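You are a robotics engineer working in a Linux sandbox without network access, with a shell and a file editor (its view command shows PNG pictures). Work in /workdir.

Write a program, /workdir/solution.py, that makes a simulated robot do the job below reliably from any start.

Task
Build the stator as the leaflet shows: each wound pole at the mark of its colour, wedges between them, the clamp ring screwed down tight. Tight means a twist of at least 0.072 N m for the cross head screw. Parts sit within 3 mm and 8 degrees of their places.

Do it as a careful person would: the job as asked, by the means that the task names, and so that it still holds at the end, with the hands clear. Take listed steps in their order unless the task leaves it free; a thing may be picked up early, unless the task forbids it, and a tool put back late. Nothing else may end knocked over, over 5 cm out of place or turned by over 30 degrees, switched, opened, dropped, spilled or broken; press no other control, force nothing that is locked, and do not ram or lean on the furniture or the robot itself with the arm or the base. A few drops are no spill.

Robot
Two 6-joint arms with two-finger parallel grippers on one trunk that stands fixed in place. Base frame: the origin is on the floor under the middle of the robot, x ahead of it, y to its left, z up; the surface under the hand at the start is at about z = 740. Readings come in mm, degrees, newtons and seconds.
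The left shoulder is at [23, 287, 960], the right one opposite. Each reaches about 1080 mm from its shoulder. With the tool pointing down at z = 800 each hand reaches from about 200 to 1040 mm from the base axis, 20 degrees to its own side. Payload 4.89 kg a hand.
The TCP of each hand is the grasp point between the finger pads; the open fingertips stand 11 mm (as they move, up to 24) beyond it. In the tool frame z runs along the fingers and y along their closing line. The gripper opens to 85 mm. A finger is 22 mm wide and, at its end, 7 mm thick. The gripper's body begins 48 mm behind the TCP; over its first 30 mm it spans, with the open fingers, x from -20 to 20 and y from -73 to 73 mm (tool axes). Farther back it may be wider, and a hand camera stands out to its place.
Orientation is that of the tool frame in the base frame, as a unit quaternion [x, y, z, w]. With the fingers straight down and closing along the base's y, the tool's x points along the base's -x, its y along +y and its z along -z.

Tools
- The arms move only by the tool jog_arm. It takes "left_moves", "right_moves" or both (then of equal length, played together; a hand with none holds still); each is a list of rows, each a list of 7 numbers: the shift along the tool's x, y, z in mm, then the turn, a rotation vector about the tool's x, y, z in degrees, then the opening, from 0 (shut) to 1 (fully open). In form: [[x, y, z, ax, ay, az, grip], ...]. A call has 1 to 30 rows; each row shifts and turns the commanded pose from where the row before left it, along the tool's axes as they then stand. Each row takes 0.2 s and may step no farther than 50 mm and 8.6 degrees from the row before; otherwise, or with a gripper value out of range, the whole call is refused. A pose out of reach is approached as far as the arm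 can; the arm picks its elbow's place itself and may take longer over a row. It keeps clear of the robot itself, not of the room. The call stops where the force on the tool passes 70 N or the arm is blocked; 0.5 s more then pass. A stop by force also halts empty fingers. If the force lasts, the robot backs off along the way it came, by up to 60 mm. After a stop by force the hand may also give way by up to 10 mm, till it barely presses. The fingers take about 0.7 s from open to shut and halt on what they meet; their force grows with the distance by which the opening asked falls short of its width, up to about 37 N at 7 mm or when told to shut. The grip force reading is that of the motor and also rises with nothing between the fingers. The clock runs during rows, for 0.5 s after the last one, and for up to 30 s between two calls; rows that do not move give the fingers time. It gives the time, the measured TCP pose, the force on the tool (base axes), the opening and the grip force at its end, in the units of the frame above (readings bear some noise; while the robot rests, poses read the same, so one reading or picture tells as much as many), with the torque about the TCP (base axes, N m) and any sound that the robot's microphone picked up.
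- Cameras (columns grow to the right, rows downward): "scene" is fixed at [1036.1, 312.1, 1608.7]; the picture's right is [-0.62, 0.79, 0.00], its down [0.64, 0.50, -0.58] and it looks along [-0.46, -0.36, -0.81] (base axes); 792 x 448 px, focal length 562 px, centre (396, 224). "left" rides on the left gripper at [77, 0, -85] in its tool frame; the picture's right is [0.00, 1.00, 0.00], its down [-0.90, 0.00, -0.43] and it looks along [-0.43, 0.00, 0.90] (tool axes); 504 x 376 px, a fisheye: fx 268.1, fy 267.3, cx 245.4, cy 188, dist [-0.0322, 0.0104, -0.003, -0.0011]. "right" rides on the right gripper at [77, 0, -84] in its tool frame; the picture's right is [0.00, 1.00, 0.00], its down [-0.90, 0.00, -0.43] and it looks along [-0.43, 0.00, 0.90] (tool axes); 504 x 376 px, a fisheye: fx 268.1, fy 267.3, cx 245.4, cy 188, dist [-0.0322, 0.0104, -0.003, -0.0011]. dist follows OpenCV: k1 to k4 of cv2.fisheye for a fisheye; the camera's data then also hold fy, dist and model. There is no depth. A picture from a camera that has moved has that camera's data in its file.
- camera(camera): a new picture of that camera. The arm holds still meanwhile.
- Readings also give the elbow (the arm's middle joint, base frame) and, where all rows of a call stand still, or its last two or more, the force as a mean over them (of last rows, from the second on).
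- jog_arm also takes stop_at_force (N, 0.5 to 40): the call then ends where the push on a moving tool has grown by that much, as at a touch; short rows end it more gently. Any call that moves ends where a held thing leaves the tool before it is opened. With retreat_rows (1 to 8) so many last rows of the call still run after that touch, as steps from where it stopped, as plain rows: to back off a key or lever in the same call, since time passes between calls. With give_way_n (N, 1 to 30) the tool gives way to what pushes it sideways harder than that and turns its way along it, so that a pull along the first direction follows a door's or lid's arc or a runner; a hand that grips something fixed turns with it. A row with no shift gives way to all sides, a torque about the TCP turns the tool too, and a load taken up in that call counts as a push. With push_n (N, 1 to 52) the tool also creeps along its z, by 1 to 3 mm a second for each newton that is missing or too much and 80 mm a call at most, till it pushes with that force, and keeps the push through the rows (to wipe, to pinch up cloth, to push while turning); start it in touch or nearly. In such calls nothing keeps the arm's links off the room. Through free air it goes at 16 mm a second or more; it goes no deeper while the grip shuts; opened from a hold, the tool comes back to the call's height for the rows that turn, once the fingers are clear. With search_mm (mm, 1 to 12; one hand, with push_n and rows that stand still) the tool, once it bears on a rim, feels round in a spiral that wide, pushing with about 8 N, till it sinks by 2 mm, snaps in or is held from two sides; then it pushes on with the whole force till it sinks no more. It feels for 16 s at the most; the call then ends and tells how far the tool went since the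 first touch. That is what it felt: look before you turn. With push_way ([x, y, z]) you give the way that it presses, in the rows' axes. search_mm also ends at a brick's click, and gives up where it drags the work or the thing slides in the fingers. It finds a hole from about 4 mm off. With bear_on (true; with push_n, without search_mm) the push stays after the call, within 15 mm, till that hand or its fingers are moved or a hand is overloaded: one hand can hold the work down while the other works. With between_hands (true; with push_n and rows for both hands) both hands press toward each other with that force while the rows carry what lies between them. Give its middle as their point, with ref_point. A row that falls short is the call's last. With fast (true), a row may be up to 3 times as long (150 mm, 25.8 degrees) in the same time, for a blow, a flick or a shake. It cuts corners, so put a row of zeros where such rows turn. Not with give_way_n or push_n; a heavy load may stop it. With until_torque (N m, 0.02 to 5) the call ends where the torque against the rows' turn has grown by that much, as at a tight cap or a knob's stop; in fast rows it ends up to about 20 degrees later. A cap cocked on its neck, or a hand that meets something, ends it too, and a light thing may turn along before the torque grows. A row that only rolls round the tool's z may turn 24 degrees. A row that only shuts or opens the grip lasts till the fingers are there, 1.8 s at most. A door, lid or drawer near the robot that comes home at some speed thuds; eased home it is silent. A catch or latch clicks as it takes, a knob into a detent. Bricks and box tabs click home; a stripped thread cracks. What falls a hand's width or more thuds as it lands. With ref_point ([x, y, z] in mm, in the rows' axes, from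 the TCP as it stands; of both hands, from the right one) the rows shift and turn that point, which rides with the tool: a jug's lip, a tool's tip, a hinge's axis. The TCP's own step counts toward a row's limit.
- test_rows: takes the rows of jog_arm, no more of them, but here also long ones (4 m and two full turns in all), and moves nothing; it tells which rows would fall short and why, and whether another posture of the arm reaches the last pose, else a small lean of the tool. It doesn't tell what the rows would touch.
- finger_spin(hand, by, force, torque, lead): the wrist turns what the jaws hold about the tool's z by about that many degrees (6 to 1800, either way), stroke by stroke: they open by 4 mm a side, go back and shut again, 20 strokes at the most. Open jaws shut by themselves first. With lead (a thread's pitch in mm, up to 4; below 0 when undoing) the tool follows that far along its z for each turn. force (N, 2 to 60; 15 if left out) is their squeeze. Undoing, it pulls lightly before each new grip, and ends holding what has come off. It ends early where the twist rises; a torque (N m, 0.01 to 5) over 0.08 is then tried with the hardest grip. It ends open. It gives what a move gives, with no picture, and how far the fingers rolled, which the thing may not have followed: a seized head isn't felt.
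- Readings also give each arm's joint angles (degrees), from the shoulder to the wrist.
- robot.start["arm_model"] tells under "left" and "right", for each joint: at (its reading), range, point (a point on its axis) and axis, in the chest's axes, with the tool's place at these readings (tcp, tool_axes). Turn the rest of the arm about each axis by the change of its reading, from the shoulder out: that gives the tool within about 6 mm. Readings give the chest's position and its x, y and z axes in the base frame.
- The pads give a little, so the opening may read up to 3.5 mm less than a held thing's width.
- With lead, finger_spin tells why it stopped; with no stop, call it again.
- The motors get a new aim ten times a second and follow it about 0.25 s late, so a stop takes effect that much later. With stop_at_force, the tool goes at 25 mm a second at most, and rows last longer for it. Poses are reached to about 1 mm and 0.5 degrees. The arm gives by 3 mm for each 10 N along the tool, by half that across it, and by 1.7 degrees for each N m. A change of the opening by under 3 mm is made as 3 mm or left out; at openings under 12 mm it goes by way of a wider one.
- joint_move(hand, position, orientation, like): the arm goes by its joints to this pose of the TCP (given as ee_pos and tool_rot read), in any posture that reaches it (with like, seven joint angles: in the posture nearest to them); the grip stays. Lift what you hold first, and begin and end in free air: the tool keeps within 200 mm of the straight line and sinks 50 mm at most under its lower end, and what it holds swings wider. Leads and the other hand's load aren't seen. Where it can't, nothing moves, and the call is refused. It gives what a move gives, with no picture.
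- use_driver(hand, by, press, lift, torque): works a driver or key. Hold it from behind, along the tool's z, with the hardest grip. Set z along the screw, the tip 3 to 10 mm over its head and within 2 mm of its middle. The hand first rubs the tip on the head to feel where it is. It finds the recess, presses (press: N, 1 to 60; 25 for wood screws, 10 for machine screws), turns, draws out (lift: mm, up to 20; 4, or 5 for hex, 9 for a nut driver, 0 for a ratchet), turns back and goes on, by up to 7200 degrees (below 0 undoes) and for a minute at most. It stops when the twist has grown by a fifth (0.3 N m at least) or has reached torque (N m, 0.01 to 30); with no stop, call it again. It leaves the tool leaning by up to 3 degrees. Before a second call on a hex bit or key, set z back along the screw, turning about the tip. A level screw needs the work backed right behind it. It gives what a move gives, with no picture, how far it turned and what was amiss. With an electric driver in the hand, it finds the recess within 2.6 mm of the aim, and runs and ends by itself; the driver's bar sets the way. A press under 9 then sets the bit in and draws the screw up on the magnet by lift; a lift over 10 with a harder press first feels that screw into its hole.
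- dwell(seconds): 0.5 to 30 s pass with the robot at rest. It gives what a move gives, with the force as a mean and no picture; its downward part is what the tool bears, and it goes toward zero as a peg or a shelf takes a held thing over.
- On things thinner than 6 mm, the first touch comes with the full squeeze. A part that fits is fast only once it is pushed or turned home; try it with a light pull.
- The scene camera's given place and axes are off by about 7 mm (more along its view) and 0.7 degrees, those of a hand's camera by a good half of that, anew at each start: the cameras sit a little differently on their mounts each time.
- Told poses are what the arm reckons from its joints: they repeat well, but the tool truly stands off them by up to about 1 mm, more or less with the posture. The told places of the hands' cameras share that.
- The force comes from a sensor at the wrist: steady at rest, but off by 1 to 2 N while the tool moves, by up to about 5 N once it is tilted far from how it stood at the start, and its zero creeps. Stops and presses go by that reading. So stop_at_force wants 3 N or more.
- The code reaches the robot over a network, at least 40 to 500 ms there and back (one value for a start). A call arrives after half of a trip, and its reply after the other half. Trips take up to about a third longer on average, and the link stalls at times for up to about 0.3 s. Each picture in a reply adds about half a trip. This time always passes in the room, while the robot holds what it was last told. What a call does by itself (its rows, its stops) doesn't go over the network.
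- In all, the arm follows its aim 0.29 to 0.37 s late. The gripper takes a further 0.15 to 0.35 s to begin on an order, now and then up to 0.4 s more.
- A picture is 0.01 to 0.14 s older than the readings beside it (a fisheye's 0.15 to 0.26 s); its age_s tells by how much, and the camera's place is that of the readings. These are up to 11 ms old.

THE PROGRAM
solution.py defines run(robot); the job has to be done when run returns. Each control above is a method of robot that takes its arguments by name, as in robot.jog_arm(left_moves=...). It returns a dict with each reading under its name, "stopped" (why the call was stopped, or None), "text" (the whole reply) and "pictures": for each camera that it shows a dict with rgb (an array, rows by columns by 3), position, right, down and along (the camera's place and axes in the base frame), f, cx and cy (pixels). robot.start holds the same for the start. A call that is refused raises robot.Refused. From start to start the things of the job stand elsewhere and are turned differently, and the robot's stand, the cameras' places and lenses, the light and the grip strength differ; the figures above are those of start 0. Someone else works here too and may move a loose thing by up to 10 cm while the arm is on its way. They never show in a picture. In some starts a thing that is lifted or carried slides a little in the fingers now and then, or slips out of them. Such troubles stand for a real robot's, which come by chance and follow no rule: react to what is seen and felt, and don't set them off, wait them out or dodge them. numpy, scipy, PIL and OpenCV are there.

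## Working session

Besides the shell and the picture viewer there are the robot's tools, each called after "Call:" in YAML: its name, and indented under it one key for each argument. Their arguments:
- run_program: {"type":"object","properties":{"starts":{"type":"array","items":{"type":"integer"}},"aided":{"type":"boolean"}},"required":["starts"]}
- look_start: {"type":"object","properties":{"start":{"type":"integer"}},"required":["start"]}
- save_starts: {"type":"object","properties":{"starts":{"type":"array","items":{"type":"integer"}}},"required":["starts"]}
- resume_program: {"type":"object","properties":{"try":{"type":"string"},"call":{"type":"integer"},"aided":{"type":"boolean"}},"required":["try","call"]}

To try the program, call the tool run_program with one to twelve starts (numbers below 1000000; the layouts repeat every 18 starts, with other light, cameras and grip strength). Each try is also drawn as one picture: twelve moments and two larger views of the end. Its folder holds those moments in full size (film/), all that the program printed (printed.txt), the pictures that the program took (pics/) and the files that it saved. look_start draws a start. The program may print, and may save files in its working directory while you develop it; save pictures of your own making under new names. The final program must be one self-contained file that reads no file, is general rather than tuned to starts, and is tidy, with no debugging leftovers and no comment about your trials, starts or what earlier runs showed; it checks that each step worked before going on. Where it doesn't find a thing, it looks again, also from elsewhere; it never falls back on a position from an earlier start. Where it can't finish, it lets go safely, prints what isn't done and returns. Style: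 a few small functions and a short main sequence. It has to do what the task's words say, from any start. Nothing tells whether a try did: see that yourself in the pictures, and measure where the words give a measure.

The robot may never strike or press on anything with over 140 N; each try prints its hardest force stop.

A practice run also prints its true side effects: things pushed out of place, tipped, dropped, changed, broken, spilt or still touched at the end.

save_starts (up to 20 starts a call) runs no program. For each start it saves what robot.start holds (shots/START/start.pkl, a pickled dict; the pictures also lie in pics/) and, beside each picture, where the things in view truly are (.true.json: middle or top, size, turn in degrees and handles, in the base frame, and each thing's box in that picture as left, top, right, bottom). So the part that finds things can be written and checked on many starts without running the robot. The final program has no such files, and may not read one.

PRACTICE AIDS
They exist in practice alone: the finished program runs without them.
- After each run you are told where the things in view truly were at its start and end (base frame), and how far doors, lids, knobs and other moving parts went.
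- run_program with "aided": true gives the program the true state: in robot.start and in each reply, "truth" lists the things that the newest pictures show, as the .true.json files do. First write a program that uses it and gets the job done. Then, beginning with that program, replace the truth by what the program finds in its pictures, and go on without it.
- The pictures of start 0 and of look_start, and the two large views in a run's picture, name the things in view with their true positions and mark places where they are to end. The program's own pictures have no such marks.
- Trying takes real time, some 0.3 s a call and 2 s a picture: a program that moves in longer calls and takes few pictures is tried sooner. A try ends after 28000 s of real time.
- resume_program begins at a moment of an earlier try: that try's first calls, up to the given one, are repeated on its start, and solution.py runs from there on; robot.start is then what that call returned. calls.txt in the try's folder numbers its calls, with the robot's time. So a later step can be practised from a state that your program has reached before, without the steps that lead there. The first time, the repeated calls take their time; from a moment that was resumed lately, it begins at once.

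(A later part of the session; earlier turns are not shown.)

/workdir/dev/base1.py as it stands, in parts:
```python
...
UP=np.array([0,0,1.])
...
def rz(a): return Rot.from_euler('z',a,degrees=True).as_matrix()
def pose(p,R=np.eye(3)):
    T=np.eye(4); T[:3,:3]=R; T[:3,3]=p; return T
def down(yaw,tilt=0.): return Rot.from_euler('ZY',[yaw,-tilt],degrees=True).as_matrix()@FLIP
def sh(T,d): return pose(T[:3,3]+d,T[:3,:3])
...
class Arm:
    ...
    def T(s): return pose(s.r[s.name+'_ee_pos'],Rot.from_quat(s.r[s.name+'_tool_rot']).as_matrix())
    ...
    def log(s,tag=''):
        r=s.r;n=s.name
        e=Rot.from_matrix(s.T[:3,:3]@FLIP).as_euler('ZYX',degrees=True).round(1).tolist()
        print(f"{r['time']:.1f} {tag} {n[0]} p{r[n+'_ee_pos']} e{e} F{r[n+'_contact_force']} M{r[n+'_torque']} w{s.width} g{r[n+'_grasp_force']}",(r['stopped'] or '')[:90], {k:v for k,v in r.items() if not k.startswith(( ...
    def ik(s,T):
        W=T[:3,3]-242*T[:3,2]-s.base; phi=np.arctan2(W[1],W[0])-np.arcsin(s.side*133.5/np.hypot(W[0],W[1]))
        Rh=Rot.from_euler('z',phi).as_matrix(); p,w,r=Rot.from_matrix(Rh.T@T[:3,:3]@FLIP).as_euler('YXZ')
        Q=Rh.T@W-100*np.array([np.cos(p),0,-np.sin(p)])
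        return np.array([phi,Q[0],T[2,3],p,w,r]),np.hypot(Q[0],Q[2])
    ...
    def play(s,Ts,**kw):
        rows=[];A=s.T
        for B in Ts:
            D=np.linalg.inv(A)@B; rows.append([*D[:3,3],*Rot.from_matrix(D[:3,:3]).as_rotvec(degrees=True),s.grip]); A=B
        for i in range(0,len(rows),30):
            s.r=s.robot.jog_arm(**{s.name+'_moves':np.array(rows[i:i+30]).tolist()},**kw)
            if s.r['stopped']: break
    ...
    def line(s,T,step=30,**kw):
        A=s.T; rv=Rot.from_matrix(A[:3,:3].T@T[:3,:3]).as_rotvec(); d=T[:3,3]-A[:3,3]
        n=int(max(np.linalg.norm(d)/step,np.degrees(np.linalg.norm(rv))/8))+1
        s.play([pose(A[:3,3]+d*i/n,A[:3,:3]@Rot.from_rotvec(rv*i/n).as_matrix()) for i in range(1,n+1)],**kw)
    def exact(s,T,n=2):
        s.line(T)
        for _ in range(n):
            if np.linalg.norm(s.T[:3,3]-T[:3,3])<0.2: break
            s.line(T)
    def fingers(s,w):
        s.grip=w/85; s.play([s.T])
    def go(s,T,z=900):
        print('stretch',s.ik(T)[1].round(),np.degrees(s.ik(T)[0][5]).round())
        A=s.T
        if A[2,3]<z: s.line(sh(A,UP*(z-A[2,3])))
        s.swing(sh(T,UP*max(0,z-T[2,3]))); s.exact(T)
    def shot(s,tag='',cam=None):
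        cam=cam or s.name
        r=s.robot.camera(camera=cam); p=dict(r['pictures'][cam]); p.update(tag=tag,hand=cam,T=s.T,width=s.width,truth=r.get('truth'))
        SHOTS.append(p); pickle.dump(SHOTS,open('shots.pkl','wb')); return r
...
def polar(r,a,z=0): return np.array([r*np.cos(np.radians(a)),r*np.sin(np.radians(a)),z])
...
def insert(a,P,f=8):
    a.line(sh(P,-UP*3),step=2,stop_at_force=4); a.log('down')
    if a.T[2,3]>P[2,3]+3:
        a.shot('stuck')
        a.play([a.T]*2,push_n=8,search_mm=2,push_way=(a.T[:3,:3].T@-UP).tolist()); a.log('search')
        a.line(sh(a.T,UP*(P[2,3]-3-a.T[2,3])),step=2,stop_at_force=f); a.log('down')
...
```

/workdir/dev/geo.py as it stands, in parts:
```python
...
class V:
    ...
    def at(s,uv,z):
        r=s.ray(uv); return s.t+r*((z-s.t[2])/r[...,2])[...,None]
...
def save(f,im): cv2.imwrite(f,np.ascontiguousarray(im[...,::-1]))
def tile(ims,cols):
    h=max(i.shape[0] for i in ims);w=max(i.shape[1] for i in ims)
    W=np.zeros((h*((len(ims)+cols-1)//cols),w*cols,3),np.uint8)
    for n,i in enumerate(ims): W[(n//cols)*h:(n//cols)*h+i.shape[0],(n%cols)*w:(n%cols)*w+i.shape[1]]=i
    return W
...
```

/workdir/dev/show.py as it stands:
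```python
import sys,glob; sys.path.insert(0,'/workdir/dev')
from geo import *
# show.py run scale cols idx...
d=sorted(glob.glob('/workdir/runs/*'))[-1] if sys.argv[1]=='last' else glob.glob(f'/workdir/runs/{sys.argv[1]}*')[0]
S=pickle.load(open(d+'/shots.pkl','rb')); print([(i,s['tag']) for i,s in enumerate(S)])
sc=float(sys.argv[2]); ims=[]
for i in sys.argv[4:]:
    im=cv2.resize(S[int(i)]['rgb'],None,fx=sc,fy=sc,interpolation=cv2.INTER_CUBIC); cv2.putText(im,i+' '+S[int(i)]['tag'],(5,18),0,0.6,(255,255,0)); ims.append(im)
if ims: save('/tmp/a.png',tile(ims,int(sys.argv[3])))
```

Call:
resume_program:
  try: "runs/009_start1"
  call: 83
  aided: true

```text
start 1: the program ran to its end; ended at 186 s after 24 calls; force stops 0; side effects: st driver is still touched; picture: runs/011_start1/film.png
truly, at the start (base frame, mm): insulating disc middle [818.0, -200.0, 749.0], turned 121.0 degrees; red wound pole middle [754.0, 17.0, 768.0], turned -112.0 degrees; yellow wound pole middle [802.0, -80.0, 768.0], turned -70.0 degrees; blue wound pole middle [950.0, -95.0, 768.0], turned -57.0 degrees; red wound pole middle [862.0, -67.0, 768.0], turned -67.0 degrees; yellow wound pole middle [743.0, 95.0, 768.0], turned -119.0 degrees; blue wound pole middle [920.0, 66.0, 768.0], turned -103.0 degrees; slot wedge middle [500.0, 6.0, 771.0], turned -90.0 degrees; slot wedge middle [450.0, 6.0, 771.0], turned -90.0 degrees; slot wedge middle [400.0, 6.0, 771.0], turned -90.0 degrees; slot wedge middle [500.0, -44.0, 771.0], turned -90.0 degrees; slot wedge middle [450.0, -44.0, 771.0], turned -90.0 degrees; slot wedge middle [400.0, -44.0, 771.0], turned -90.0 degrees; clamp ring middle [453.0, -192.0, 745.0], turned -114.0 degrees; cross head screw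 middle [506.0, 75.0, 753.0], turned -180.0 degrees; cross head screw middle [470.0, 75.0, 753.0], turned -180.0 degrees
truly, at the end (base frame, mm): insulating disc middle [818.0, -200.0, 749.0], turned 121.0 degrees; red wound pole middle [754.0, 17.0, 768.0], turned -112.0 degrees; yellow wound pole middle [802.0, -80.0, 768.0], turned -70.0 degrees; blue wound pole middle [950.0, -95.0, 768.0], turned -57.0 degrees; red wound pole middle [862.0, -67.0, 768.0], turned -67.0 degrees; yellow wound pole middle [743.0, 95.0, 768.0], turned -119.0 degrees; blue wound pole middle [920.0, 66.0, 768.0], turned -103.0 degrees; slot wedge middle [500.0, 6.0, 771.0], turned -90.0 degrees; slot wedge middle [450.0, 6.0, 771.0], turned -90.0 degrees; slot wedge middle [400.0, 6.0, 771.0], turned -90.0 degrees; slot wedge middle [500.0, -44.0, 771.0], turned -90.0 degrees; slot wedge middle [450.0, -44.0, 771.0], turned -90.0 degrees; slot wedge middle [400.0, -44.0, 771.0], turned -90.0 degrees; clamp ring middle [668.0, -111.0, 793.0], turned -60.0 degrees; cross head screw middle [726.0, -77.0, 792.0], turned -148.0 degrees; cross head screw middle [594.0, -77.0, 794.0], turned 150.0 degrees
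stretch 644.0 8.0
['insulating disc', 'red wound pole', 'yellow wound pole', 'blue wound pole', 'red wound pole', 'yellow wound pole', 'blue wound pole', 'slot wedge', 'slot wedge', 'slot wedge', 'slot wedge', 'slot wedge', 'slot wedge', 'clamp ring', 'cross head screw', 'cross screwdriver']
      TRUE cross screwdriver [945.0, -177.0, 848.0] 161.0 87 [745.0, 951.0] [[948.0, -178.0, 905.0]]
      TRUE cross screwdriver [945.0, -177.0, 848.0] 161.0 87 [745.0, 951.0] [[948.0, -178.0, 905.0]]
175.4 shut r p[952.2, -180.8, 928.2] e[14.6, -35.1, 0.3] F[-1.0, 0.4, 0.3] M[-0.03, -0.09, -0.06] w32.4 g23.1  
      TRUE cross screwdriver [945.0, -178.0, 848.0] 146.0 86 [745.0, 952.0] [[949.0, -180.0, 905.0]]
178.1 up r p[952.5, -180.7, 1012.5] e[14.6, -35.0, 0.3] F[-1.1, -0.1, -1.2] M[0.02, -0.2, -0.04] w32.4 g22.6  
      TRUE cross screwdriver [945.0, -178.0, 933.0] 147.0 86 [829.0, 1036.0] [[950.0, -180.0, 989.0]]
stretch 543.0 3.0
184.2 over r p[723.3, -78.5, 999.5] e[19.8, -35.0, 0.3] F[-0.9, 0.4, -0.6] M[-0.05, -0.14, -0.08] w32.4 g22.9  
['insulating disc', 'red wound pole', 'yellow wound pole', 'blue wound pole', 'red wound pole', 'yellow wound pole', 'blue wound pole', 'slot wedge', 'slot wedge', 'slot wedge', 'slot wedge', 'slot wedge', 'slot wedge', 'clamp ring', 'cross head screw', 'cross head screw']
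      TRUE cross head screw [726.0, -77.0, 792.0] -148.0 0 [783.0, 801.0] 
      TRUE cross head screw [594.0, -77.0, 794.0] 150.0 0 [785.0, 803.0] 
      TRUE cross head screw [726.0, -77.0, 792.0] -148.0 0 [783.0, 801.0] 
      TRUE cross head screw [594.0, -77.0, 794.0] 150.0 0 [785.0, 803.0]
```

```bash
cd /workdir; python dev/show.py last 1.4 2 1 2 3 4; python - <<'EOF'
import pickle
S=pickle.load(open('/workdir/runs/011_start1/shots.pkl','rb'))
for s in S:
    print(s['tag'],[ (t) for t in s['truth'] if 'driver' in t['name']])
EOF
```

```text
[(0, 'driver'), (1, 'pre'), (2, 'held'), (3, 'held'), (4, 'over'), (5, 'scene')]
driver [{'name': 'cross screwdriver', 'centre': [945.0, -177.0, 848.0], 'size': [204.0, 34.0, 31.0], 'yaw': 161.0, 'tilt': 87, 'foot_top_z': [745.0, 951.0], 'handles': [[948.0, -178.0, 905.0]]}]
pre [{'name': 'cross screwdriver', 'centre': [945.0, -177.0, 848.0], 'size': [204.0, 34.0, 31.0], 'yaw': 161.0, 'tilt': 87, 'foot_top_z': [745.0, 951.0], 'handles': [[948.0, -178.0, 905.0]]}]
held [{'name': 'cross screwdriver', 'centre': [945.0, -178.0, 848.0], 'size': [204.0, 34.0, 31.0], 'yaw': 146.0, 'tilt': 86, 'foot_top_z': [745.0, 952.0], 'handles': [[949.0, -180.0, 905.0]]}]
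held [{'name': 'cross screwdriver', 'centre': [945.0, -178.0, 933.0], 'size': [204.0, 34.0, 31.0], 'yaw': 147.0, 'tilt': 86, 'foot_top_z': [829.0, 1036.0], 'handles': [[950.0, -180.0, 989.0]]}]
over []
scene []
```

View /tmp/a.png

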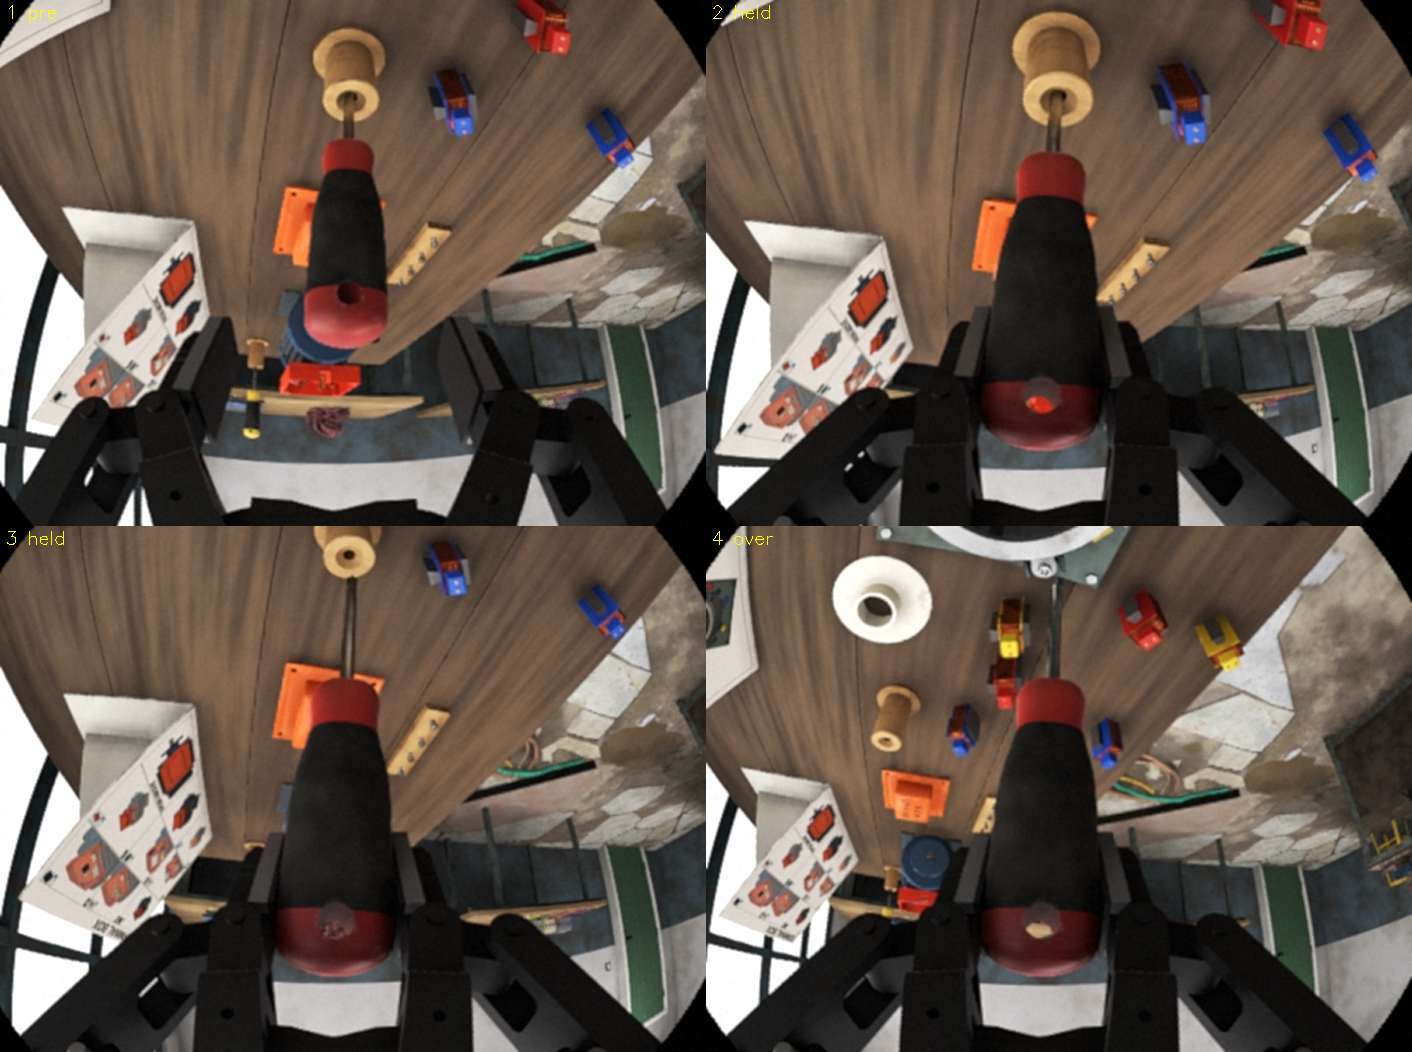

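```bash
cd /workdir; python - <<'EOF'
import sys; sys.path.insert(0,'dev')
from geo import *
S=pickle.load(open('/workdir/runs/011_start1/shots.pkl','rb'))
ims=[cv2.resize(S[i]['rgb'][0:130,200:300],None,fx=7,fy=7,interpolation=cv2.INTER_CUBIC) for i in (3,4)]
save('/tmp/a.png',tile(ims,2))
print(S[4]['T'].round(3), S[4]['position'])
EOF
```

```text
[[-7.700e-01 -3.420e-01  5.380e-01  7.233e+02]
 [-2.780e-01  9.400e-01  1.990e-01 -7.850e+01]
 [-5.740e-01  4.000e-03 -8.190e-01  9.995e+02]
 [ 0.000e+00  0.000e+00  0.000e+00  1.000e+00]] [ 618.  -116.5 1024.2]
```

View /tmp/a.png

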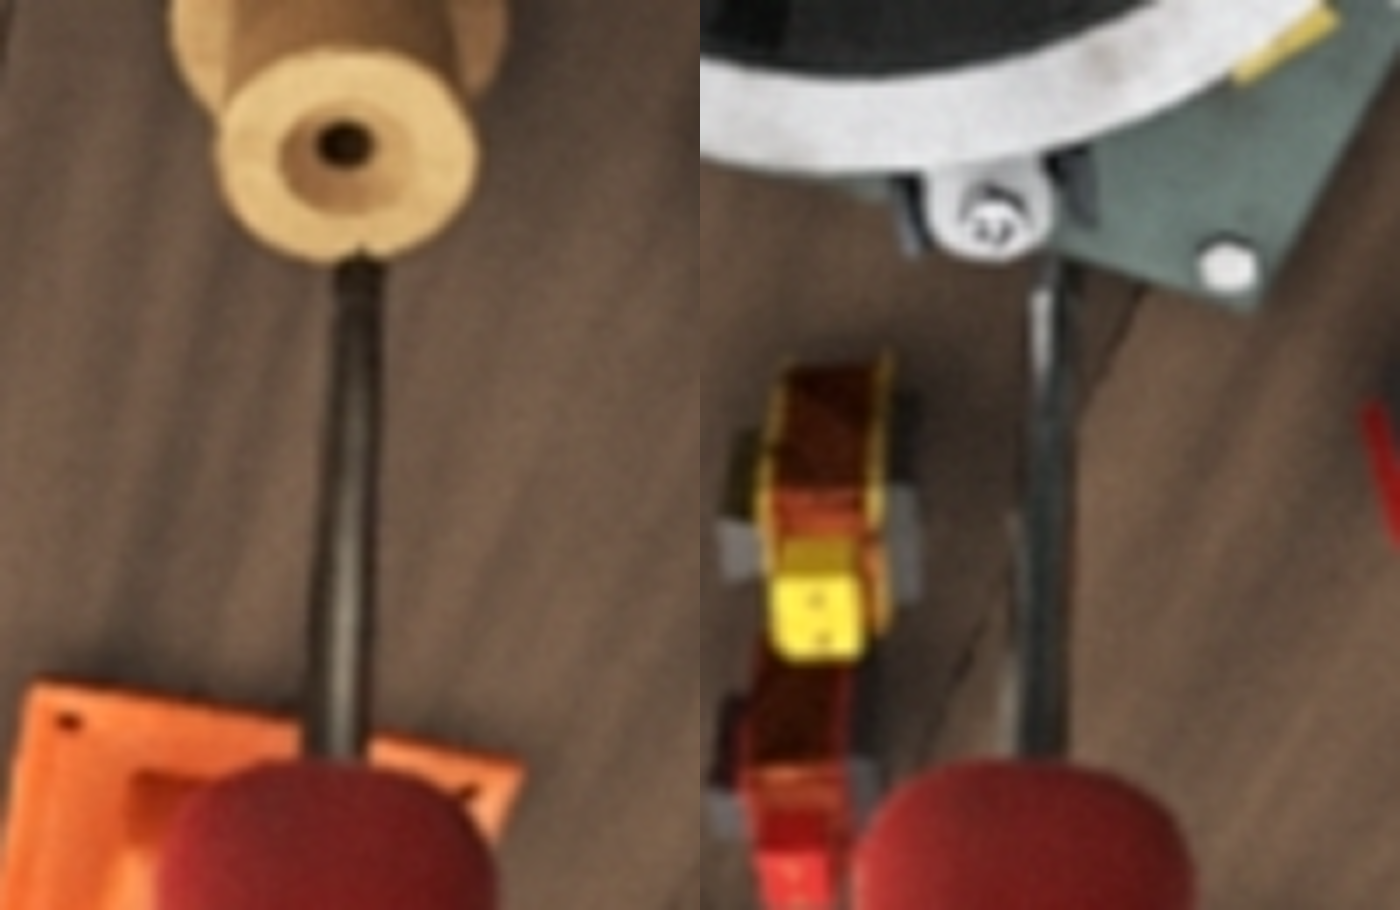

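```bash
cd /workdir; tail -3 runs/011_start1/calls.txt; python - <<'EOF'
import sys; sys.path.insert(0,'dev')
from geo import *
S=pickle.load(open('/workdir/runs/011_start1/shots.pkl','rb'))
v=V(S[4]); T=S[4]['T']
zt=T[2,3]-(1012.5-829.5)
off=v.at([250.9,34.8],zt)-v.at([241.6,31],801); print(off, v.at([241.6,31],801))
tipw=np.array([660+76*np.cos(np.pi/6),-115+38,801])+off
print(tipw,(np.linalg.inv(T)@[*tipw,1]).round(2))
T3=S[3]['T']; print(T3@np.linalg.inv(T)@[*tipw,1])
print(V(S[3]).at([248.7,23],799))
EOF
```

```text
105 184.3 s camera
106 185.4 s jog_arm
107 185.5 s camera
[-6.3956121   6.11599669 15.5       ] [723.91246589 -81.40102515 801.        ]
[719.42231859 -70.88400331 816.5       ] [105.91   7.8  149.28   1.  ]
[ 949.20282589 -172.58394319  829.51011481    1.        ]
[ 950.40760567 -177.715312    799.        ]
```

```bash
cd /workdir; cat > /tmp/e0.py <<'EOF'
def tr(r,name,near=None,quiet=False):
    L=[t for t in r.get('truth') or [] if name in t['name']]
    if near is not None: L=sorted(L,key=lambda t:np.hypot(t['centre'][0]-near[0],t['centre'][1]-near[1]))[:1]
    if not quiet:
        for t in L: print('      TRUE',t['name'],t['centre'],t['yaw'],t['tilt'],t['foot_top_z'],t.get('handles',''))
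    return L[0] if L else None
TIP=np.array([105.9,7.8,149.3])
def hold(S,yaw):
    R=down(0,35); R=Rot.align_vectors([-UP],[R@TIP/np.linalg.norm(TIP)])[0].as_matrix()@R
    R=rz(yaw)@R
    return pose(S-R@TIP,R)
def tipw(a): return a.T[:3,3]+a.T[:3,:3]@TIP
EOF
cat > /tmp/e.py <<'EOF'
def run(robot):
    a=Arm(robot,'right'); b=Arm(robot,'left')
    S=H+polar(76,30,801); way=(TIP/np.linalg.norm(TIP)).tolist()
    def lg(t): a.log(t); print('      tip',(tipw(a)-S).round(1)); tr(a.r,'screw',S)
    a.exact(hold(S+UP*5,-40)); a.shot('m40')
    a.line(hold(S+UP*5,20)); a.exact(hold(S+UP*5,80)); a.shot('80'); lg('over')
    a.line(hold(S-UP*8,80),step=1,stop_at_force=4); lg('touch'); a.shot('touch')
    y=80
    for k in range(6):
        z=tipw(a)[2]; P=np.array([*S[:2],z])
        a.play([hold(P,y-i*5) for i in range(1,5)],push_n=8,push_way=way); y-=20; lg(f'turn {y}')
    a.shot('turned')
    P=np.array([*S[:2],tipw(a)[2]+7])
    a.line(hold(P,y)); lg('lift'); a.line(hold(P,y+120)); y+=120; lg('back')
    a.line(hold(P-UP*10,y),step=1,stop_at_force=4); lg('touch'); a.shot('touch')
    for k in range(6):
        z=tipw(a)[2]; P=np.array([*S[:2],z])
        a.play([hold(P,y-i*5) for i in range(1,5)],push_n=8,push_way=way); y-=20; lg(f'turn {y}')
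    a.shot('turned')
EOF
cat dev/base1.py /tmp/e0.py /tmp/e.py > solution.py
```

```text
(no output)
```

Call:
resume_program:
  try: "runs/011_start1"
  call: 106
  aided: true

```text
start 1: the program ran to its end; ended at 227 s after 29 calls; force stops 0; side effects: st driver is still touched; picture: runs/012_start1/film.png
truly, at the start (base frame, mm): insulating disc middle [818.0, -200.0, 749.0], turned 121.0 degrees; red wound pole middle [754.0, 17.0, 768.0], turned -112.0 degrees; yellow wound pole middle [802.0, -80.0, 768.0], turned -70.0 degrees; blue wound pole middle [950.0, -95.0, 768.0], turned -57.0 degrees; red wound pole middle [862.0, -67.0, 768.0], turned -67.0 degrees; yellow wound pole middle [743.0, 95.0, 768.0], turned -119.0 degrees; blue wound pole middle [920.0, 66.0, 768.0], turned -103.0 degrees; slot wedge middle [500.0, 6.0, 771.0], turned -90.0 degrees; slot wedge middle [450.0, 6.0, 771.0], turned -90.0 degrees; slot wedge middle [400.0, 6.0, 771.0], turned -90.0 degrees; slot wedge middle [500.0, -44.0, 771.0], turned -90.0 degrees; slot wedge middle [450.0, -44.0, 771.0], turned -90.0 degrees; slot wedge middle [400.0, -44.0, 771.0], turned -90.0 degrees; clamp ring middle [453.0, -192.0, 745.0], turned -114.0 degrees; cross head screw middle [506.0, 75.0, 753.0], turned -180.0 degrees; cross head screw middle [470.0, 75.0, 753.0], turned -180.0 degrees
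truly, at the end (base frame, mm): insulating disc middle [818.0, -200.0, 749.0], turned 121.0 degrees; red wound pole middle [754.0, 17.0, 768.0], turned -112.0 degrees; yellow wound pole middle [802.0, -80.0, 768.0], turned -70.0 degrees; blue wound pole middle [950.0, -95.0, 768.0], turned -57.0 degrees; red wound pole middle [862.0, -67.0, 768.0], turned -67.0 degrees; yellow wound pole middle [743.0, 95.0, 768.0], turned -119.0 degrees; blue wound pole middle [920.0, 66.0, 768.0], turned -103.0 degrees; slot wedge middle [500.0, 6.0, 771.0], turned -90.0 degrees; slot wedge middle [450.0, 6.0, 771.0], turned -90.0 degrees; slot wedge middle [400.0, 6.0, 771.0], turned -90.0 degrees; slot wedge middle [500.0, -44.0, 771.0], turned -90.0 degrees; slot wedge middle [450.0, -44.0, 771.0], turned -90.0 degrees; slot wedge middle [400.0, -44.0, 771.0], turned -90.0 degrees; clamp ring middle [668.0, -111.0, 793.0], turned -60.0 degrees; cross head screw middle [726.0, -77.0, 792.0], turned -22.0 degrees; cross head screw middle [594.0, -77.0, 794.0], turned 150.0 degrees
 TRUE cross head screw [726.0, -77.0, 792.0] 134.0 0 [783.0, 801.0] 
207.7 turn -20 r p[725.9, -76.8, 983.2] e[-18.4, -35.4, -2.8] F[-0.7, 0.1, 7.6] M[0.2, -0.15, 0.06] w32.0 g22.4  
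      tip [ 0.4  0.5 -1. ]
      TRUE cross head screw [726.0, -77.0, 792.0] 114.0 0 [783.0, 801.0] 
209.3 turn -40 r p[725.9, -76.6, 983.2] e[-38.1, -35.4, -2.8] F[-1.1, 0.6, 6.8] M[0.38, -0.28, 0.13] w32.0 g21.3  
      tip [ 0.7  0.7 -1. ]
      TRUE cross head screw [726.0, -77.0, 792.0] 95.0 0 [783.0, 801.0] 
210.4 lift r p[726.1, -77.8, 986.0] e[-38.2, -34.8, -3.7] F[-1.7, -0.4, 0.5] M[0.13, -0.09, 0.1] w32.0 g21.6  
      tip [-2.3 -1.3  1.8]
      TRUE cross head screw [726.0, -77.0, 792.0] 95.0 0 [783.0, 801.0] 
214.4 back r p[726.1, -77.5, 989.6] e[81.8, -35.5, -3.1] F[0.5, 0.3, -2.4] M[0.07, 0.0, 0.03] w32.0 g22.2  
      tip [0.6 0.  5.4]
      TRUE cross head screw [726.0, -77.0, 792.0] 95.0 0 [783.0, 801.0] 
217.2 touch r p[725.6, -77.2, 983.1] e[81.9, -35.2, -3.3] F[0.1, 0.4, -0.5] M[0.05, -0.07, 0.02] w32.0 g22.2 stopped in row 10 (right hand): the force on the tool changed by as much as was asked; the 
      tip [ 0.6 -0.8 -1.1]
      TRUE cross head screw [726.0, -77.0, 792.0] 95.0 0 [783.0, 801.0] 
219.0 turn 60 r p[725.8, -77.0, 983.0] e[61.8, -35.0, -3.0] F[-0.6, -0.1, 6.8] M[-0.04, -0.04, -0.05] w32.0 g21.8  
      tip [-0.4 -0.8 -1.2]
      TRUE cross head screw [726.0, -77.0, 792.0] 76.0 0 [783.0, 801.0] 
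220.6 turn 40 r p[725.3, -76.8, 983.0] e[41.9, -35.5, -3.1] F[-1.3, 0.4, 6.3] M[-0.06, -0.11, -0.1] w32.0 g21.3  
      tip [ 0.2  0.4 -1.2]
      TRUE cross head screw [726.0, -77.0, 792.0] 56.0 0 [783.0, 801.0] 
222.2 turn 20 r p[726.4, -77.4, 983.2] e[21.6, -35.2, -2.8] F[-0.8, 0.4, 8.4] M[-0.02, -0.19, -0.06] w32.0 g21.9  
      tip [-0.  0. -1.]
      TRUE cross head screw [726.0, -77.0, 792.0] 37.0 0 [783.0, 801.0] 
223.8 turn 0 r p[726.0, -76.5, 983.0] e[1.7, -35.4, -3.1] F[-0.9, -0.1, 7.1] M[0.01, -0.28, 0.0] w32.0 g21.6  
      tip [ 0.4  0.3 -1.2]
      TRUE cross head screw [726.0, -77.0, 792.0] 18.0 0 [783.0, 801.0] 
225.4 turn -20 r p[725.4, -76.9, 982.9] e[-18.2, -35.6, -2.8] F[-0.3, 0.5, 7.2] M[0.09, -0.3, 0.03] w32.0 g21.9  
      tip [ 0.6  0.4 -1.3]
      TRUE cross head screw [726.0, -77.0, 792.0] -2.0 0 [783.0, 801.0] 
227.0 turn -40 r p[726.2, -76.8, 982.9] e[-38.6, -35.4, -3.0] F[-0.7, -0.8, 7.1] M[0.11, -0.32, 0.11] w32.0 g21.7  
      tip [ 0.7 -0.1 -1.3]
      TRUE cross head screw [726.0, -77.0, 792.0] -22.0 0 [783.0, 801.0]
```

```bash
cd /workdir; head -30 runs/012_start1/printed.txt; python - <<'EOF'
import sys; sys.path.insert(0,'dev')
from geo import *
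S=pickle.load(open('/workdir/runs/012_start1/shots.pkl','rb'))
ims=[cv2.resize(s['rgb'][0:80,215:285],None,fx=6,fy=6,interpolation=cv2.INTER_CUBIC) for s in S]
save('/tmp/a.png',tile(ims,3))
EOF
```

```text
196.8 over r p[726.0, -77.3, 988.9] e[81.8, -35.1, -3.2] F[0.2, 0.6, -2.1] M[0.02, -0.04, -0.02] w32.4 g22.0  
      tip [ 0.6 -1.2  4.7]
      TRUE cross head screw [726.0, -77.0, 792.0] -148.0 0 [783.0, 801.0] 
199.6 touch r p[725.9, -77.3, 983.5] e[81.9, -35.2, -3.3] F[0.4, 0.7, -0.6] M[0.06, -0.09, -0.01] w32.4 g22.7 stopped in row 10 (right hand): the force on the tool changed by as much as was asked; the 
      tip [ 0.9 -0.9 -0.7]
      TRUE cross head screw [726.0, -77.0, 792.0] -148.0 0 [783.0, 801.0] 
201.3 turn 60 r p[725.7, -76.9, 983.3] e[62.2, -35.3, -3.0] F[-0.6, 0.0, 6.9] M[-0.09, 0.05, -0.03] w32.4 g22.1  
      tip [ 0.1  0.1 -0.9]
      TRUE cross head screw [726.0, -77.0, 792.0] -166.0 0 [783.0, 801.0] 
202.9 turn 40 r p[725.7, -76.8, 983.3] e[41.5, -35.4, -3.1] F[0.1, 0.7, 6.2] M[-0.05, -0.21, -0.08] w32.0 g21.7  
      tip [ 0.2  0.3 -0.9]
      TRUE cross head screw [726.0, -77.0, 792.0] 173.0 0 [783.0, 801.0] 
204.5 turn 20 r p[726.3, -77.2, 983.2] e[21.7, -35.3, -2.7] F[-0.6, 0.3, 7.8] M[-0.01, -0.21, -0.06] w32.0 g22.1  
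      tip [ 0.2  0.5 -1. ]
      TRUE cross head screw [726.0, -77.0, 792.0] 154.0 0 [783.0, 801.0] 
206.1 turn 0 r p[725.4, -76.4, 983.1] e[1.7, -35.5, -2.9] F[-0.5, 0.0, 8.9] M[0.01, -0.24, 0.02] w32.0 g21.9  
      tip [ 0.2  0.8 -1.1]
      TRUE cross head screw [726.0, -77.0, 792.0] 134.0 0 [783.0, 801.0] 
207.7 turn -20 r p[725.9, -76.8, 983.2] e[-18.4, -35.4, -2.8] F[-0.7, 0.1, 7.6] M[0.2, -0.15, 0.06] w32.0 g22.4  
      tip [ 0.4  0.5 -1. ]
      TRUE cross head screw [726.0, -77.0, 792.0] 114.0 0 [783.0, 801.0] 
209.3 turn -40 r p[725.9, -76.6, 983.2] e[-38.1, -35.4, -2.8] F[-1.1, 0.6, 6.8] M[0.38, -0.28, 0.13] w32.0 g21.3  
      tip [ 0.7  0.7 -1. ]
      TRUE cross head screw [726.0, -77.0, 792.0] 95.0 0 [783.0, 801.0] 
210.4 lift r p[726.1, -77.8, 986.0] e[-38.2, -34.8, -3.7] F[-1.7, -0.4, 0.5] M[0.13, -0.09, 0.1] w32.0 g21.6  
      tip [-2.3 -1.3  1.8]
      TRUE cross head screw [726.0, -77.0, 792.0] 95.0 0 [783.0, 801.0] 
214.4 back r p[726.1, -77.5, 989.6] e[81.8, -35.5, -3.1] F[0.5, 0.3, -2.4] M[0.07, 0.0, 0.03] w32.0 g22.2  
      tip [0.6 0.  5.4]
      TRUE cross head screw [726.0, -77.0, 792.0] 95.0 0 [783.0, 801.0] 
```

View /tmp/a.png

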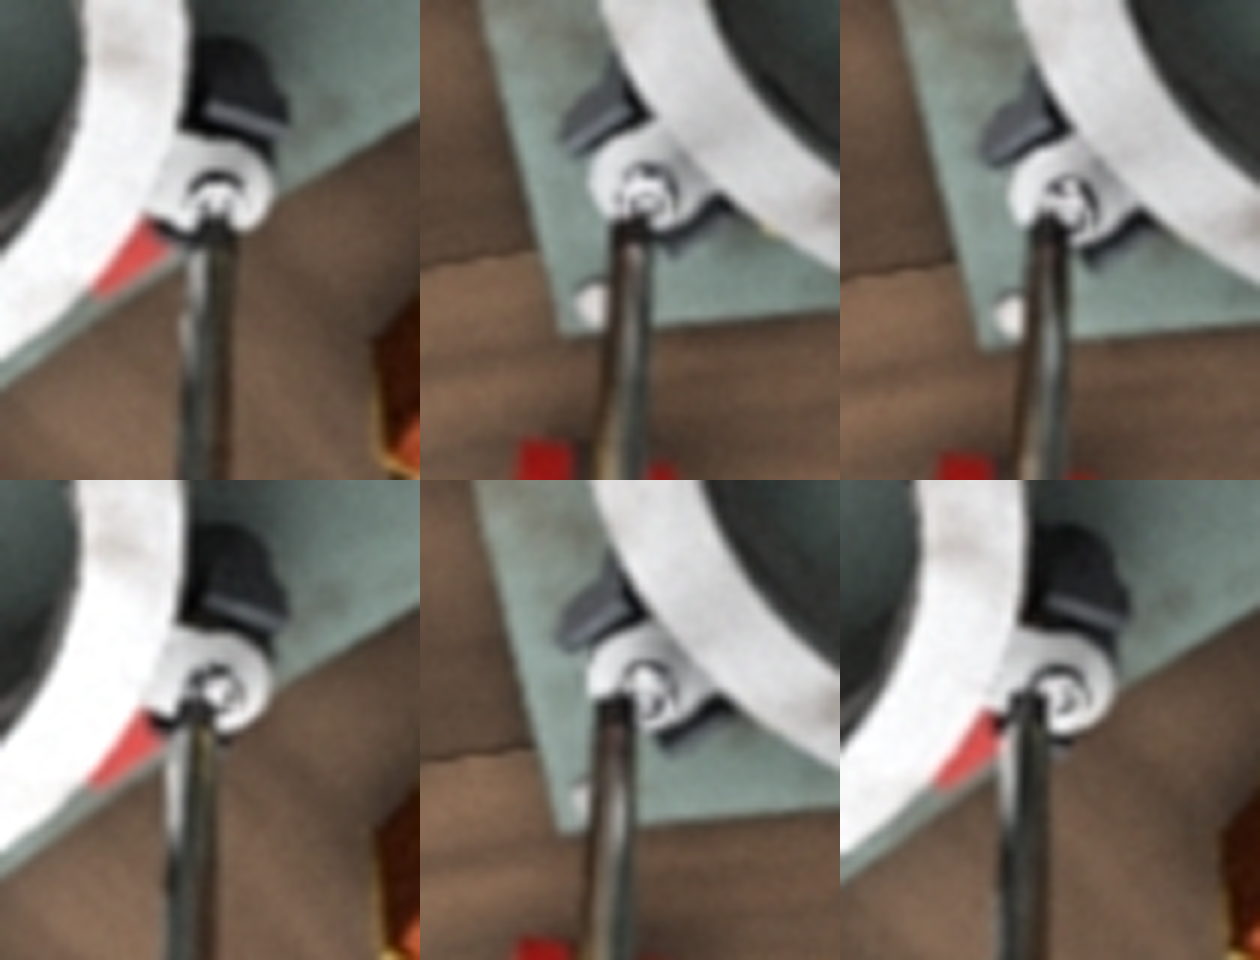

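```bash
cd /workdir; cat > dev/vis0.py <<'EOF'
class View:
    def __init__(s,p,corr=np.zeros(6)):
        s.rgb=p['rgb']; s.f=np.array([p['f'],p.get('fy',p['f'])]); s.c=np.array([p['cx'],p['cy']]); s.k=p.get('dist')
        s.R0=Rot.from_matrix(np.array([p['right'],p['down'],p['along']]).T).as_matrix(); s.t0=np.array(p['position'],float); s.set(corr)
    def set(s,corr):
        s.t=s.t0+s.R0@corr[:3]; s.R=s.R0@Rot.from_rotvec(np.radians(corr[3:6])).as_matrix(); return s
    def proj(s,P):
        q=(np.asarray(P,float)-s.t)@s.R
        r=np.hypot(q[...,0],q[...,1])+1e-12; th=np.arctan2(r,q[...,2]); t2=th*th; k=s.k
        d=th*(1+t2*(k[0]+t2*(k[1]+t2*(k[2]+t2*k[3]))))
        return q[...,:2]*(d/r)[...,None]*s.f+s.c
    def ray(s,uv):
        m=(np.asarray(uv,float)-s.c)/s.f
        d=np.linalg.norm(m,axis=-1)+1e-12; th=d.copy(); k=s.k
        for _ in range(8):
            t2=th*th; th=d/(1+t2*(k[0]+t2*(k[1]+t2*(k[2]+t2*k[3]))))
        return np.concatenate([m*(np.sin(th)/d)[...,None],np.cos(th)[...,None]],-1)@s.R.T
    def at(s,uv,z):
        r=s.ray(uv); return s.t+r*((z-s.t[2])/r[...,2])[...,None]
def field(rgb):
    im=np.sqrt(cv2.resize(rgb,None,fx=3,fy=3,interpolation=cv2.INTER_CUBIC).astype(np.float32)+5)
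    gx,gy=cv2.Sobel(im,-1,1,0),cv2.Sobel(im,-1,0,1)
    a,b,c=(gx*gx).sum(2),(gx*gy).sum(2),(gy*gy).sum(2); m=np.sqrt(a+c)+1e-6
    return ((a-c)+2j*b)/(m*(m+6))
def circle(r,z,n=36,a0=0,a1=360):
    a=np.radians(np.linspace(a0,a1,n,endpoint=False)); return np.c_[r*np.cos(a),r*np.sin(a),np.full(n,z)],np.c_[-np.sin(a),np.cos(a),0*a]
def search(v,F,P,D,c,half,res):
    g=np.arange(-half,half+1e-6,res); O=np.stack([*np.meshgrid(g,g),np.zeros((len(g),len(g)))],-1).reshape(-1,1,3)+c
    uv=v.proj(O+P); t=v.proj(c+P+D*0.1)-v.proj(c+P); t=t[:,0]+1j*t[:,1]; t=-(t/abs(t))**2
    ij=np.clip(np.round(uv*3+1).astype(int),0,[F.shape[1]-1,F.shape[0]-1])
    s=(F[ij[...,1],ij[...,0]]*t.conj()).real.mean(1); k=s.argmax()
    return O[k,0],s[k],s.reshape(len(g),len(g))
def head(v,S,half=6):
    F=field(v.rgb); A=circle(4.25,S[2]); 
    return search(v,F,*A,np.array([*S[:2],0]),half,0.2)
EOF
cat > /tmp/t.py <<'EOF'
import sys; sys.path.insert(0,'dev')
from geo import *
exec(open('dev/vis0.py').read())
S=pickle.load(open('/workdir/runs/012_start1/shots.pkl','rb'))+pickle.load(open('/workdir/runs/011_start1/shots.pkl','rb'))[4:5]
ims=[]
for s in S:
    v=View(s); c0=v.at([250,33],801); 
    c,sc,M=head(v,c0,10); print(c,sc)
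    im=cv2.resize(s['rgb'][0:60,220:280],None,fx=7,fy=7,interpolation=cv2.INTER_CUBIC)
    for p in (v.proj(circle(4.25,801)[0]+c)-[220,0])*7+3: cv2.circle(im,tuple(np.round(p).astype(int)),1,(255,0,0))
    ims.append(im)
save('/tmp/a.png',tile(ims,4))
EOF
python /tmp/t.py
```

```text
[720.63271552 -77.10787295   0.        ] 0.33908318191794046
[727.28101968 -83.22311448   0.        ] 0.3474803821493517
[727.15044878 -83.30061146   0.        ] 0.3188773064089789
[722.68010295 -74.55514644   0.        ] 0.3192409393909571
[726.94908444 -83.26156651   0.        ] 0.23747983365507885
[721.71160727 -76.64903868   0.        ] 0.3029706189150434
[725.79398055 -80.84875965   0.        ] 0.40198343796058617
```

View /tmp/a.png

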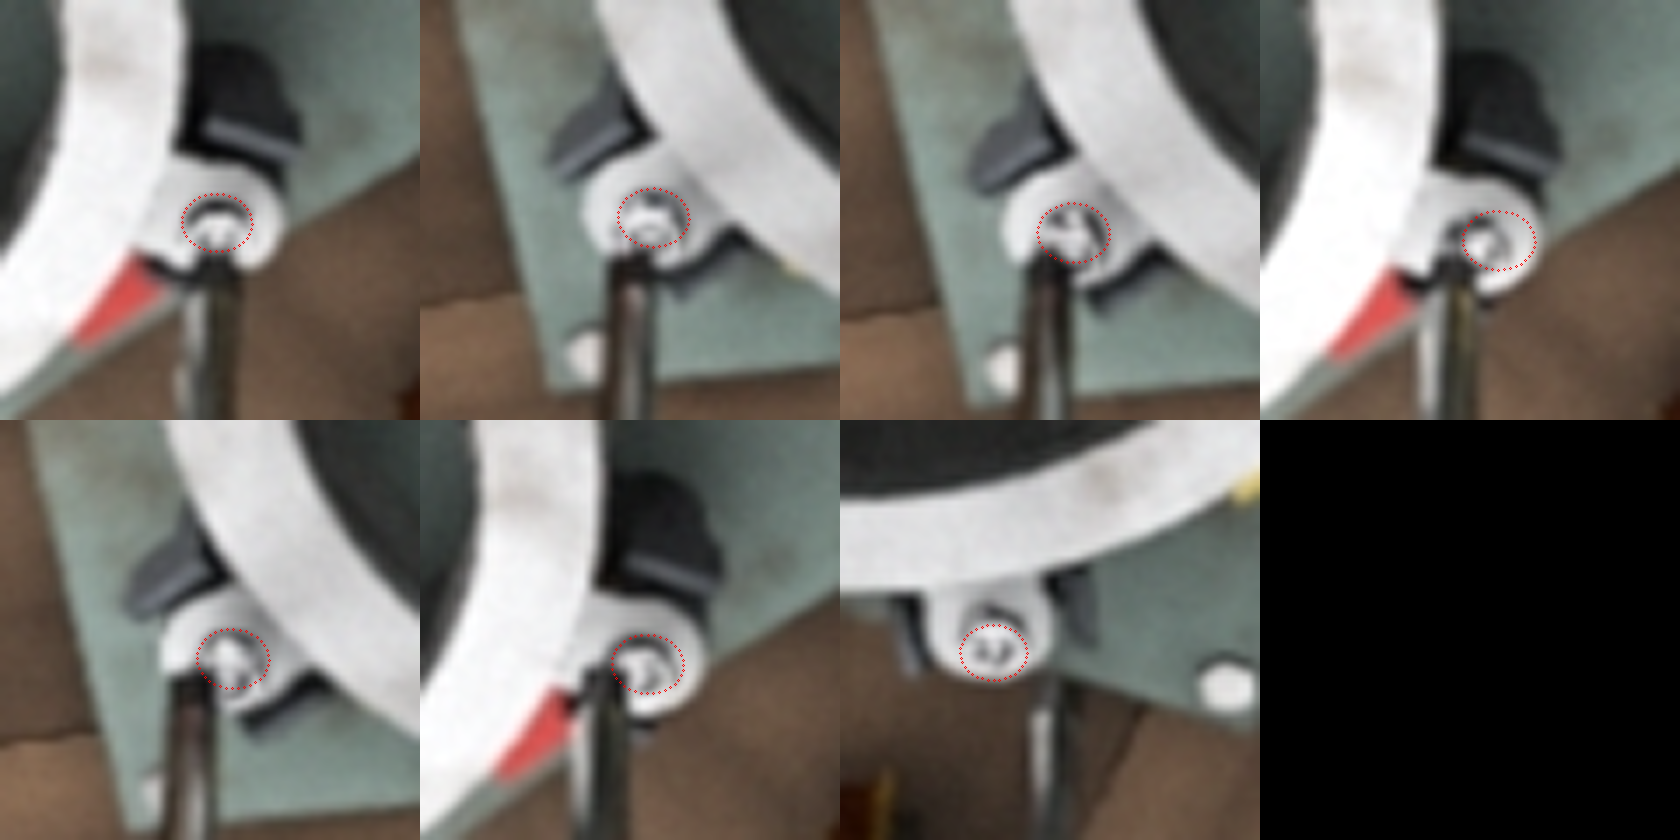

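```bash
cd /workdir; cat > /tmp/t.py <<'EOF'
exec(open('dev/base1.py').read())
class R0: start={'left_gripper_width':85,'left_grasp_force':0,'right_gripper_width':85,'right_grasp_force':0}
L,Rr=Arm(R0,'left'),Arm(R0,'right')
for name,arm,P in [('B far, left',L,(941,-90)),('B far, right',Rr,(941,-90)),('11 far',L,(941,10)),('B pick right',Rr,(927,199)),('B near lug left',L,(827,-156)),('A near',Rr,(594,-77)),('A 270',Rr,(660,-191)),('A pick',Rr,(949,-177)),('5 pick',Rr,(999,-177))]:
  print(name)
  for th,Ln in [(35,183),(45,125),(50,125),(55,120),(60,115),(70,110),(90,110)]:
    ok=[];ws=[]
    for yaw in range(-150,150,2):
        T=pose((*P,(745 if 'pick' in name else 796)+Ln),down(yaw,th)); u,s=arm.ik(T)
        if s<808 and abs(u[4])<np.radians(70): ok.append(yaw); ws.append(np.degrees(u[4]))
    print('   ',th,Ln,(ok[0],ok[-1],ok[-1]-ok[0],len(ok)*2-2) if ok else None, np.round([min(ws),max(ws)]) if ok else '')
EOF
python /tmp/t.py
```

```text
B far, left
    35 183 (-46, -16, 30, 30) [-15.   4.]
    45 125 (-74, 8, 82, 82) [-38.  25.]
    50 125 (-76, 12, 88, 88) [-43.  30.]
    55 120 (-80, 14, 94, 94) [-49.  35.]
    60 115 (-82, 14, 96, 96) [-55.  38.]
    70 110 (-80, 10, 90, 90) [-62.  38.]
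    90 110 (-54, -6, 48, 48) [-41.  22.]
B far, right
    35 183 (-44, 84, 128, 128) [-31.  34.]
    45 125 (-52, 92, 144, 144) [-43.  45.]
    50 125 (-54, 94, 148, 148) [-48.  50.]
    55 120 (-54, 94, 148, 148) [-53.  55.]
    60 115 (-54, 94, 148, 148) [-58.  60.]
    70 110 (-54, 94, 148, 148) [-68.  70.]
    90 110 (-28, 66, 94, 94) [-52.  68.]
11 far
    35 183 (-76, 24, 100, 100) [-32.  25.]
    45 125 (-88, 36, 124, 124) [-44.  39.]
    50 125 (-90, 38, 128, 128) [-50.  44.]
    55 120 (-90, 38, 128, 128) [-55.  48.]
    60 115 (-92, 38, 130, 130) [-60.  53.]
    70 110 (-94, 34, 128, 128) [-70.  57.]
    90 110 (-64, 14, 78, 78) [-60.  40.]
B pick right
    35 183 None 
    45 125 None 
    50 125 (28, 48, 20, 20) [-0. 18.]
    55 120 (22, 54, 32, 32) [-6. 25.]
    60 115 (20, 56, 36, 36) [-9. 29.]
    70 110 (24, 50, 26, 26) [-5. 26.]
    90 110 None 
B near lug left
    35 183 (-94, 18, 112, 112) [-33.  27.]
    45 125 (-104, 28, 132, 132) [-45.  40.]
    50 125 (-106, 30, 136, 136) [-50.  46.]
    55 120 (-106, 32, 138, 138) [-55.  51.]
    60 115 (-108, 32, 140, 140) [-60.  56.]
    70 110 (-108, 28, 136, 136) [-70.  62.]
    90 110 (-80, 6, 86, 86) [-65.  45.]
A near
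    35 183 (-150, 148, 298, 298) [-35.  35.]
    45 125 (-150, 148, 298, 298) [-45.  45.]
    50 125 (-150, 148, 298, 298) [-50.  50.]
    55 120 (-150, 148, 298, 298) [-55.  55.]
    60 115 (-150, 148, 298, 298) [-60.  60.]
    70 110 (-122, 148, 270, 270) [-70.  70.]
    90 110 (-98, 148, 246, 166) [-69.  70.]
A 270
    35 183 (-150, 148, 298, 298) [-35.  35.]
    45 125 (-150, 148, 298, 298) [-45.  45.]
    50 125 (-150, 148, 298, 298) [-50.  50.]
    55 120 (-150, 148, 298, 298) [-55.  55.]
    60 115 (-150, 148, 298, 298) [-60.  60.]
    70 110 (-130, 148, 278, 278) [-70.  70.]
    90 110 (-108, 148, 256, 176) [-69.  69.]
A pick
    35 183 (-62, 90, 152, 152) [-34.  35.]
    45 125 (-66, 96, 162, 162) [-45.  45.]
    50 125 (-66, 96, 162, 162) [-50.  50.]
    55 120 (-66, 94, 160, 160) [-55.  55.]
    60 115 (-66, 94, 160, 160) [-60.  60.]
    70 110 (-66, 94, 160, 160) [-70.  70.]
    90 110 (-34, 62, 96, 96) [-53.  70.]
5 pick
    35 183 (-40, 70, 110, 110) [-27.  33.]
    45 125 (-48, 80, 128, 128) [-39.  45.]
    50 125 (-50, 82, 132, 132) [-45.  50.]
    55 120 (-50, 82, 132, 132) [-49.  55.]
    60 115 (-50, 82, 132, 132) [-53.  60.]
    70 110 (-44, 84, 128, 128) [-56.  70.]
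    90 110 (-22, 52, 74, 74) [-37.  58.]
```

```bash
cd /workdir; cat > /tmp/e0.py <<'EOF'
def tr(r,name,near=None,quiet=False):
    L=[t for t in r.get('truth') or [] if name in t['name']]
    if near is not None: L=sorted(L,key=lambda t:np.hypot(t['centre'][0]-near[0],t['centre'][1]-near[1]))[:1]
    if not quiet:
        for t in L: print('      TRUE',t['name'],t['centre'],t['yaw'],t['tilt'],t['foot_top_z'],t.get('handles',''))
    return L[0] if L else None
def hold(S,yaw):
    R=down(0,55); R=Rot.align_vectors([-UP],[R@AX/np.linalg.norm(AX)])[0].as_matrix()@R
    R=rz(yaw)@R
    return pose(S-R@TIP,R)
def tipw(a): return a.T[:3,3]+a.T[:3,:3]@TIP
EOF
cat > /tmp/e.py <<'EOF'
def run(robot):
    global TIP,AX
    a=Arm(robot,'right'); b=Arm(robot,'left')
    a.fingers(60)
    R=down(15,55); t0=np.array([950.5,-173.5,745]); ax=np.array([2,-7,183.]); ax/=np.linalg.norm(ax)
    G=lambda L: pose(t0+ax*L-R[:,2]*5,R)
    a.go(sh(G(160),-R[:,2]*70),1000); a.shot('pre')
    for L in (160,145,115,130):
        a.fingers(45); a.exact(G(L)); a.fingers(0); a.log(f'shut {L}')
    a.shot('held')
    TIP=(np.linalg.inv(a.T)@[*t0,1])[:3]; AX=TIP-[0,0,5]; print('TIP',TIP)
    a.line(sh(a.T,UP*58),step=10); a.log('up'); a.shot('up')
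    a.line(sh(a.T,UP*30),step=10); a.log('up'); a.shot('up')
    S=H+polar(76,30,801)
    a.go(hold(S+UP*8,70),980); a.log('over'); a.shot('over'); print(tipw(a)-S)
    a.shot('scene',cam='scene')
EOF
cat dev/base1.py /tmp/e0.py /tmp/e.py > solution.py
```

```text
(no output)
```

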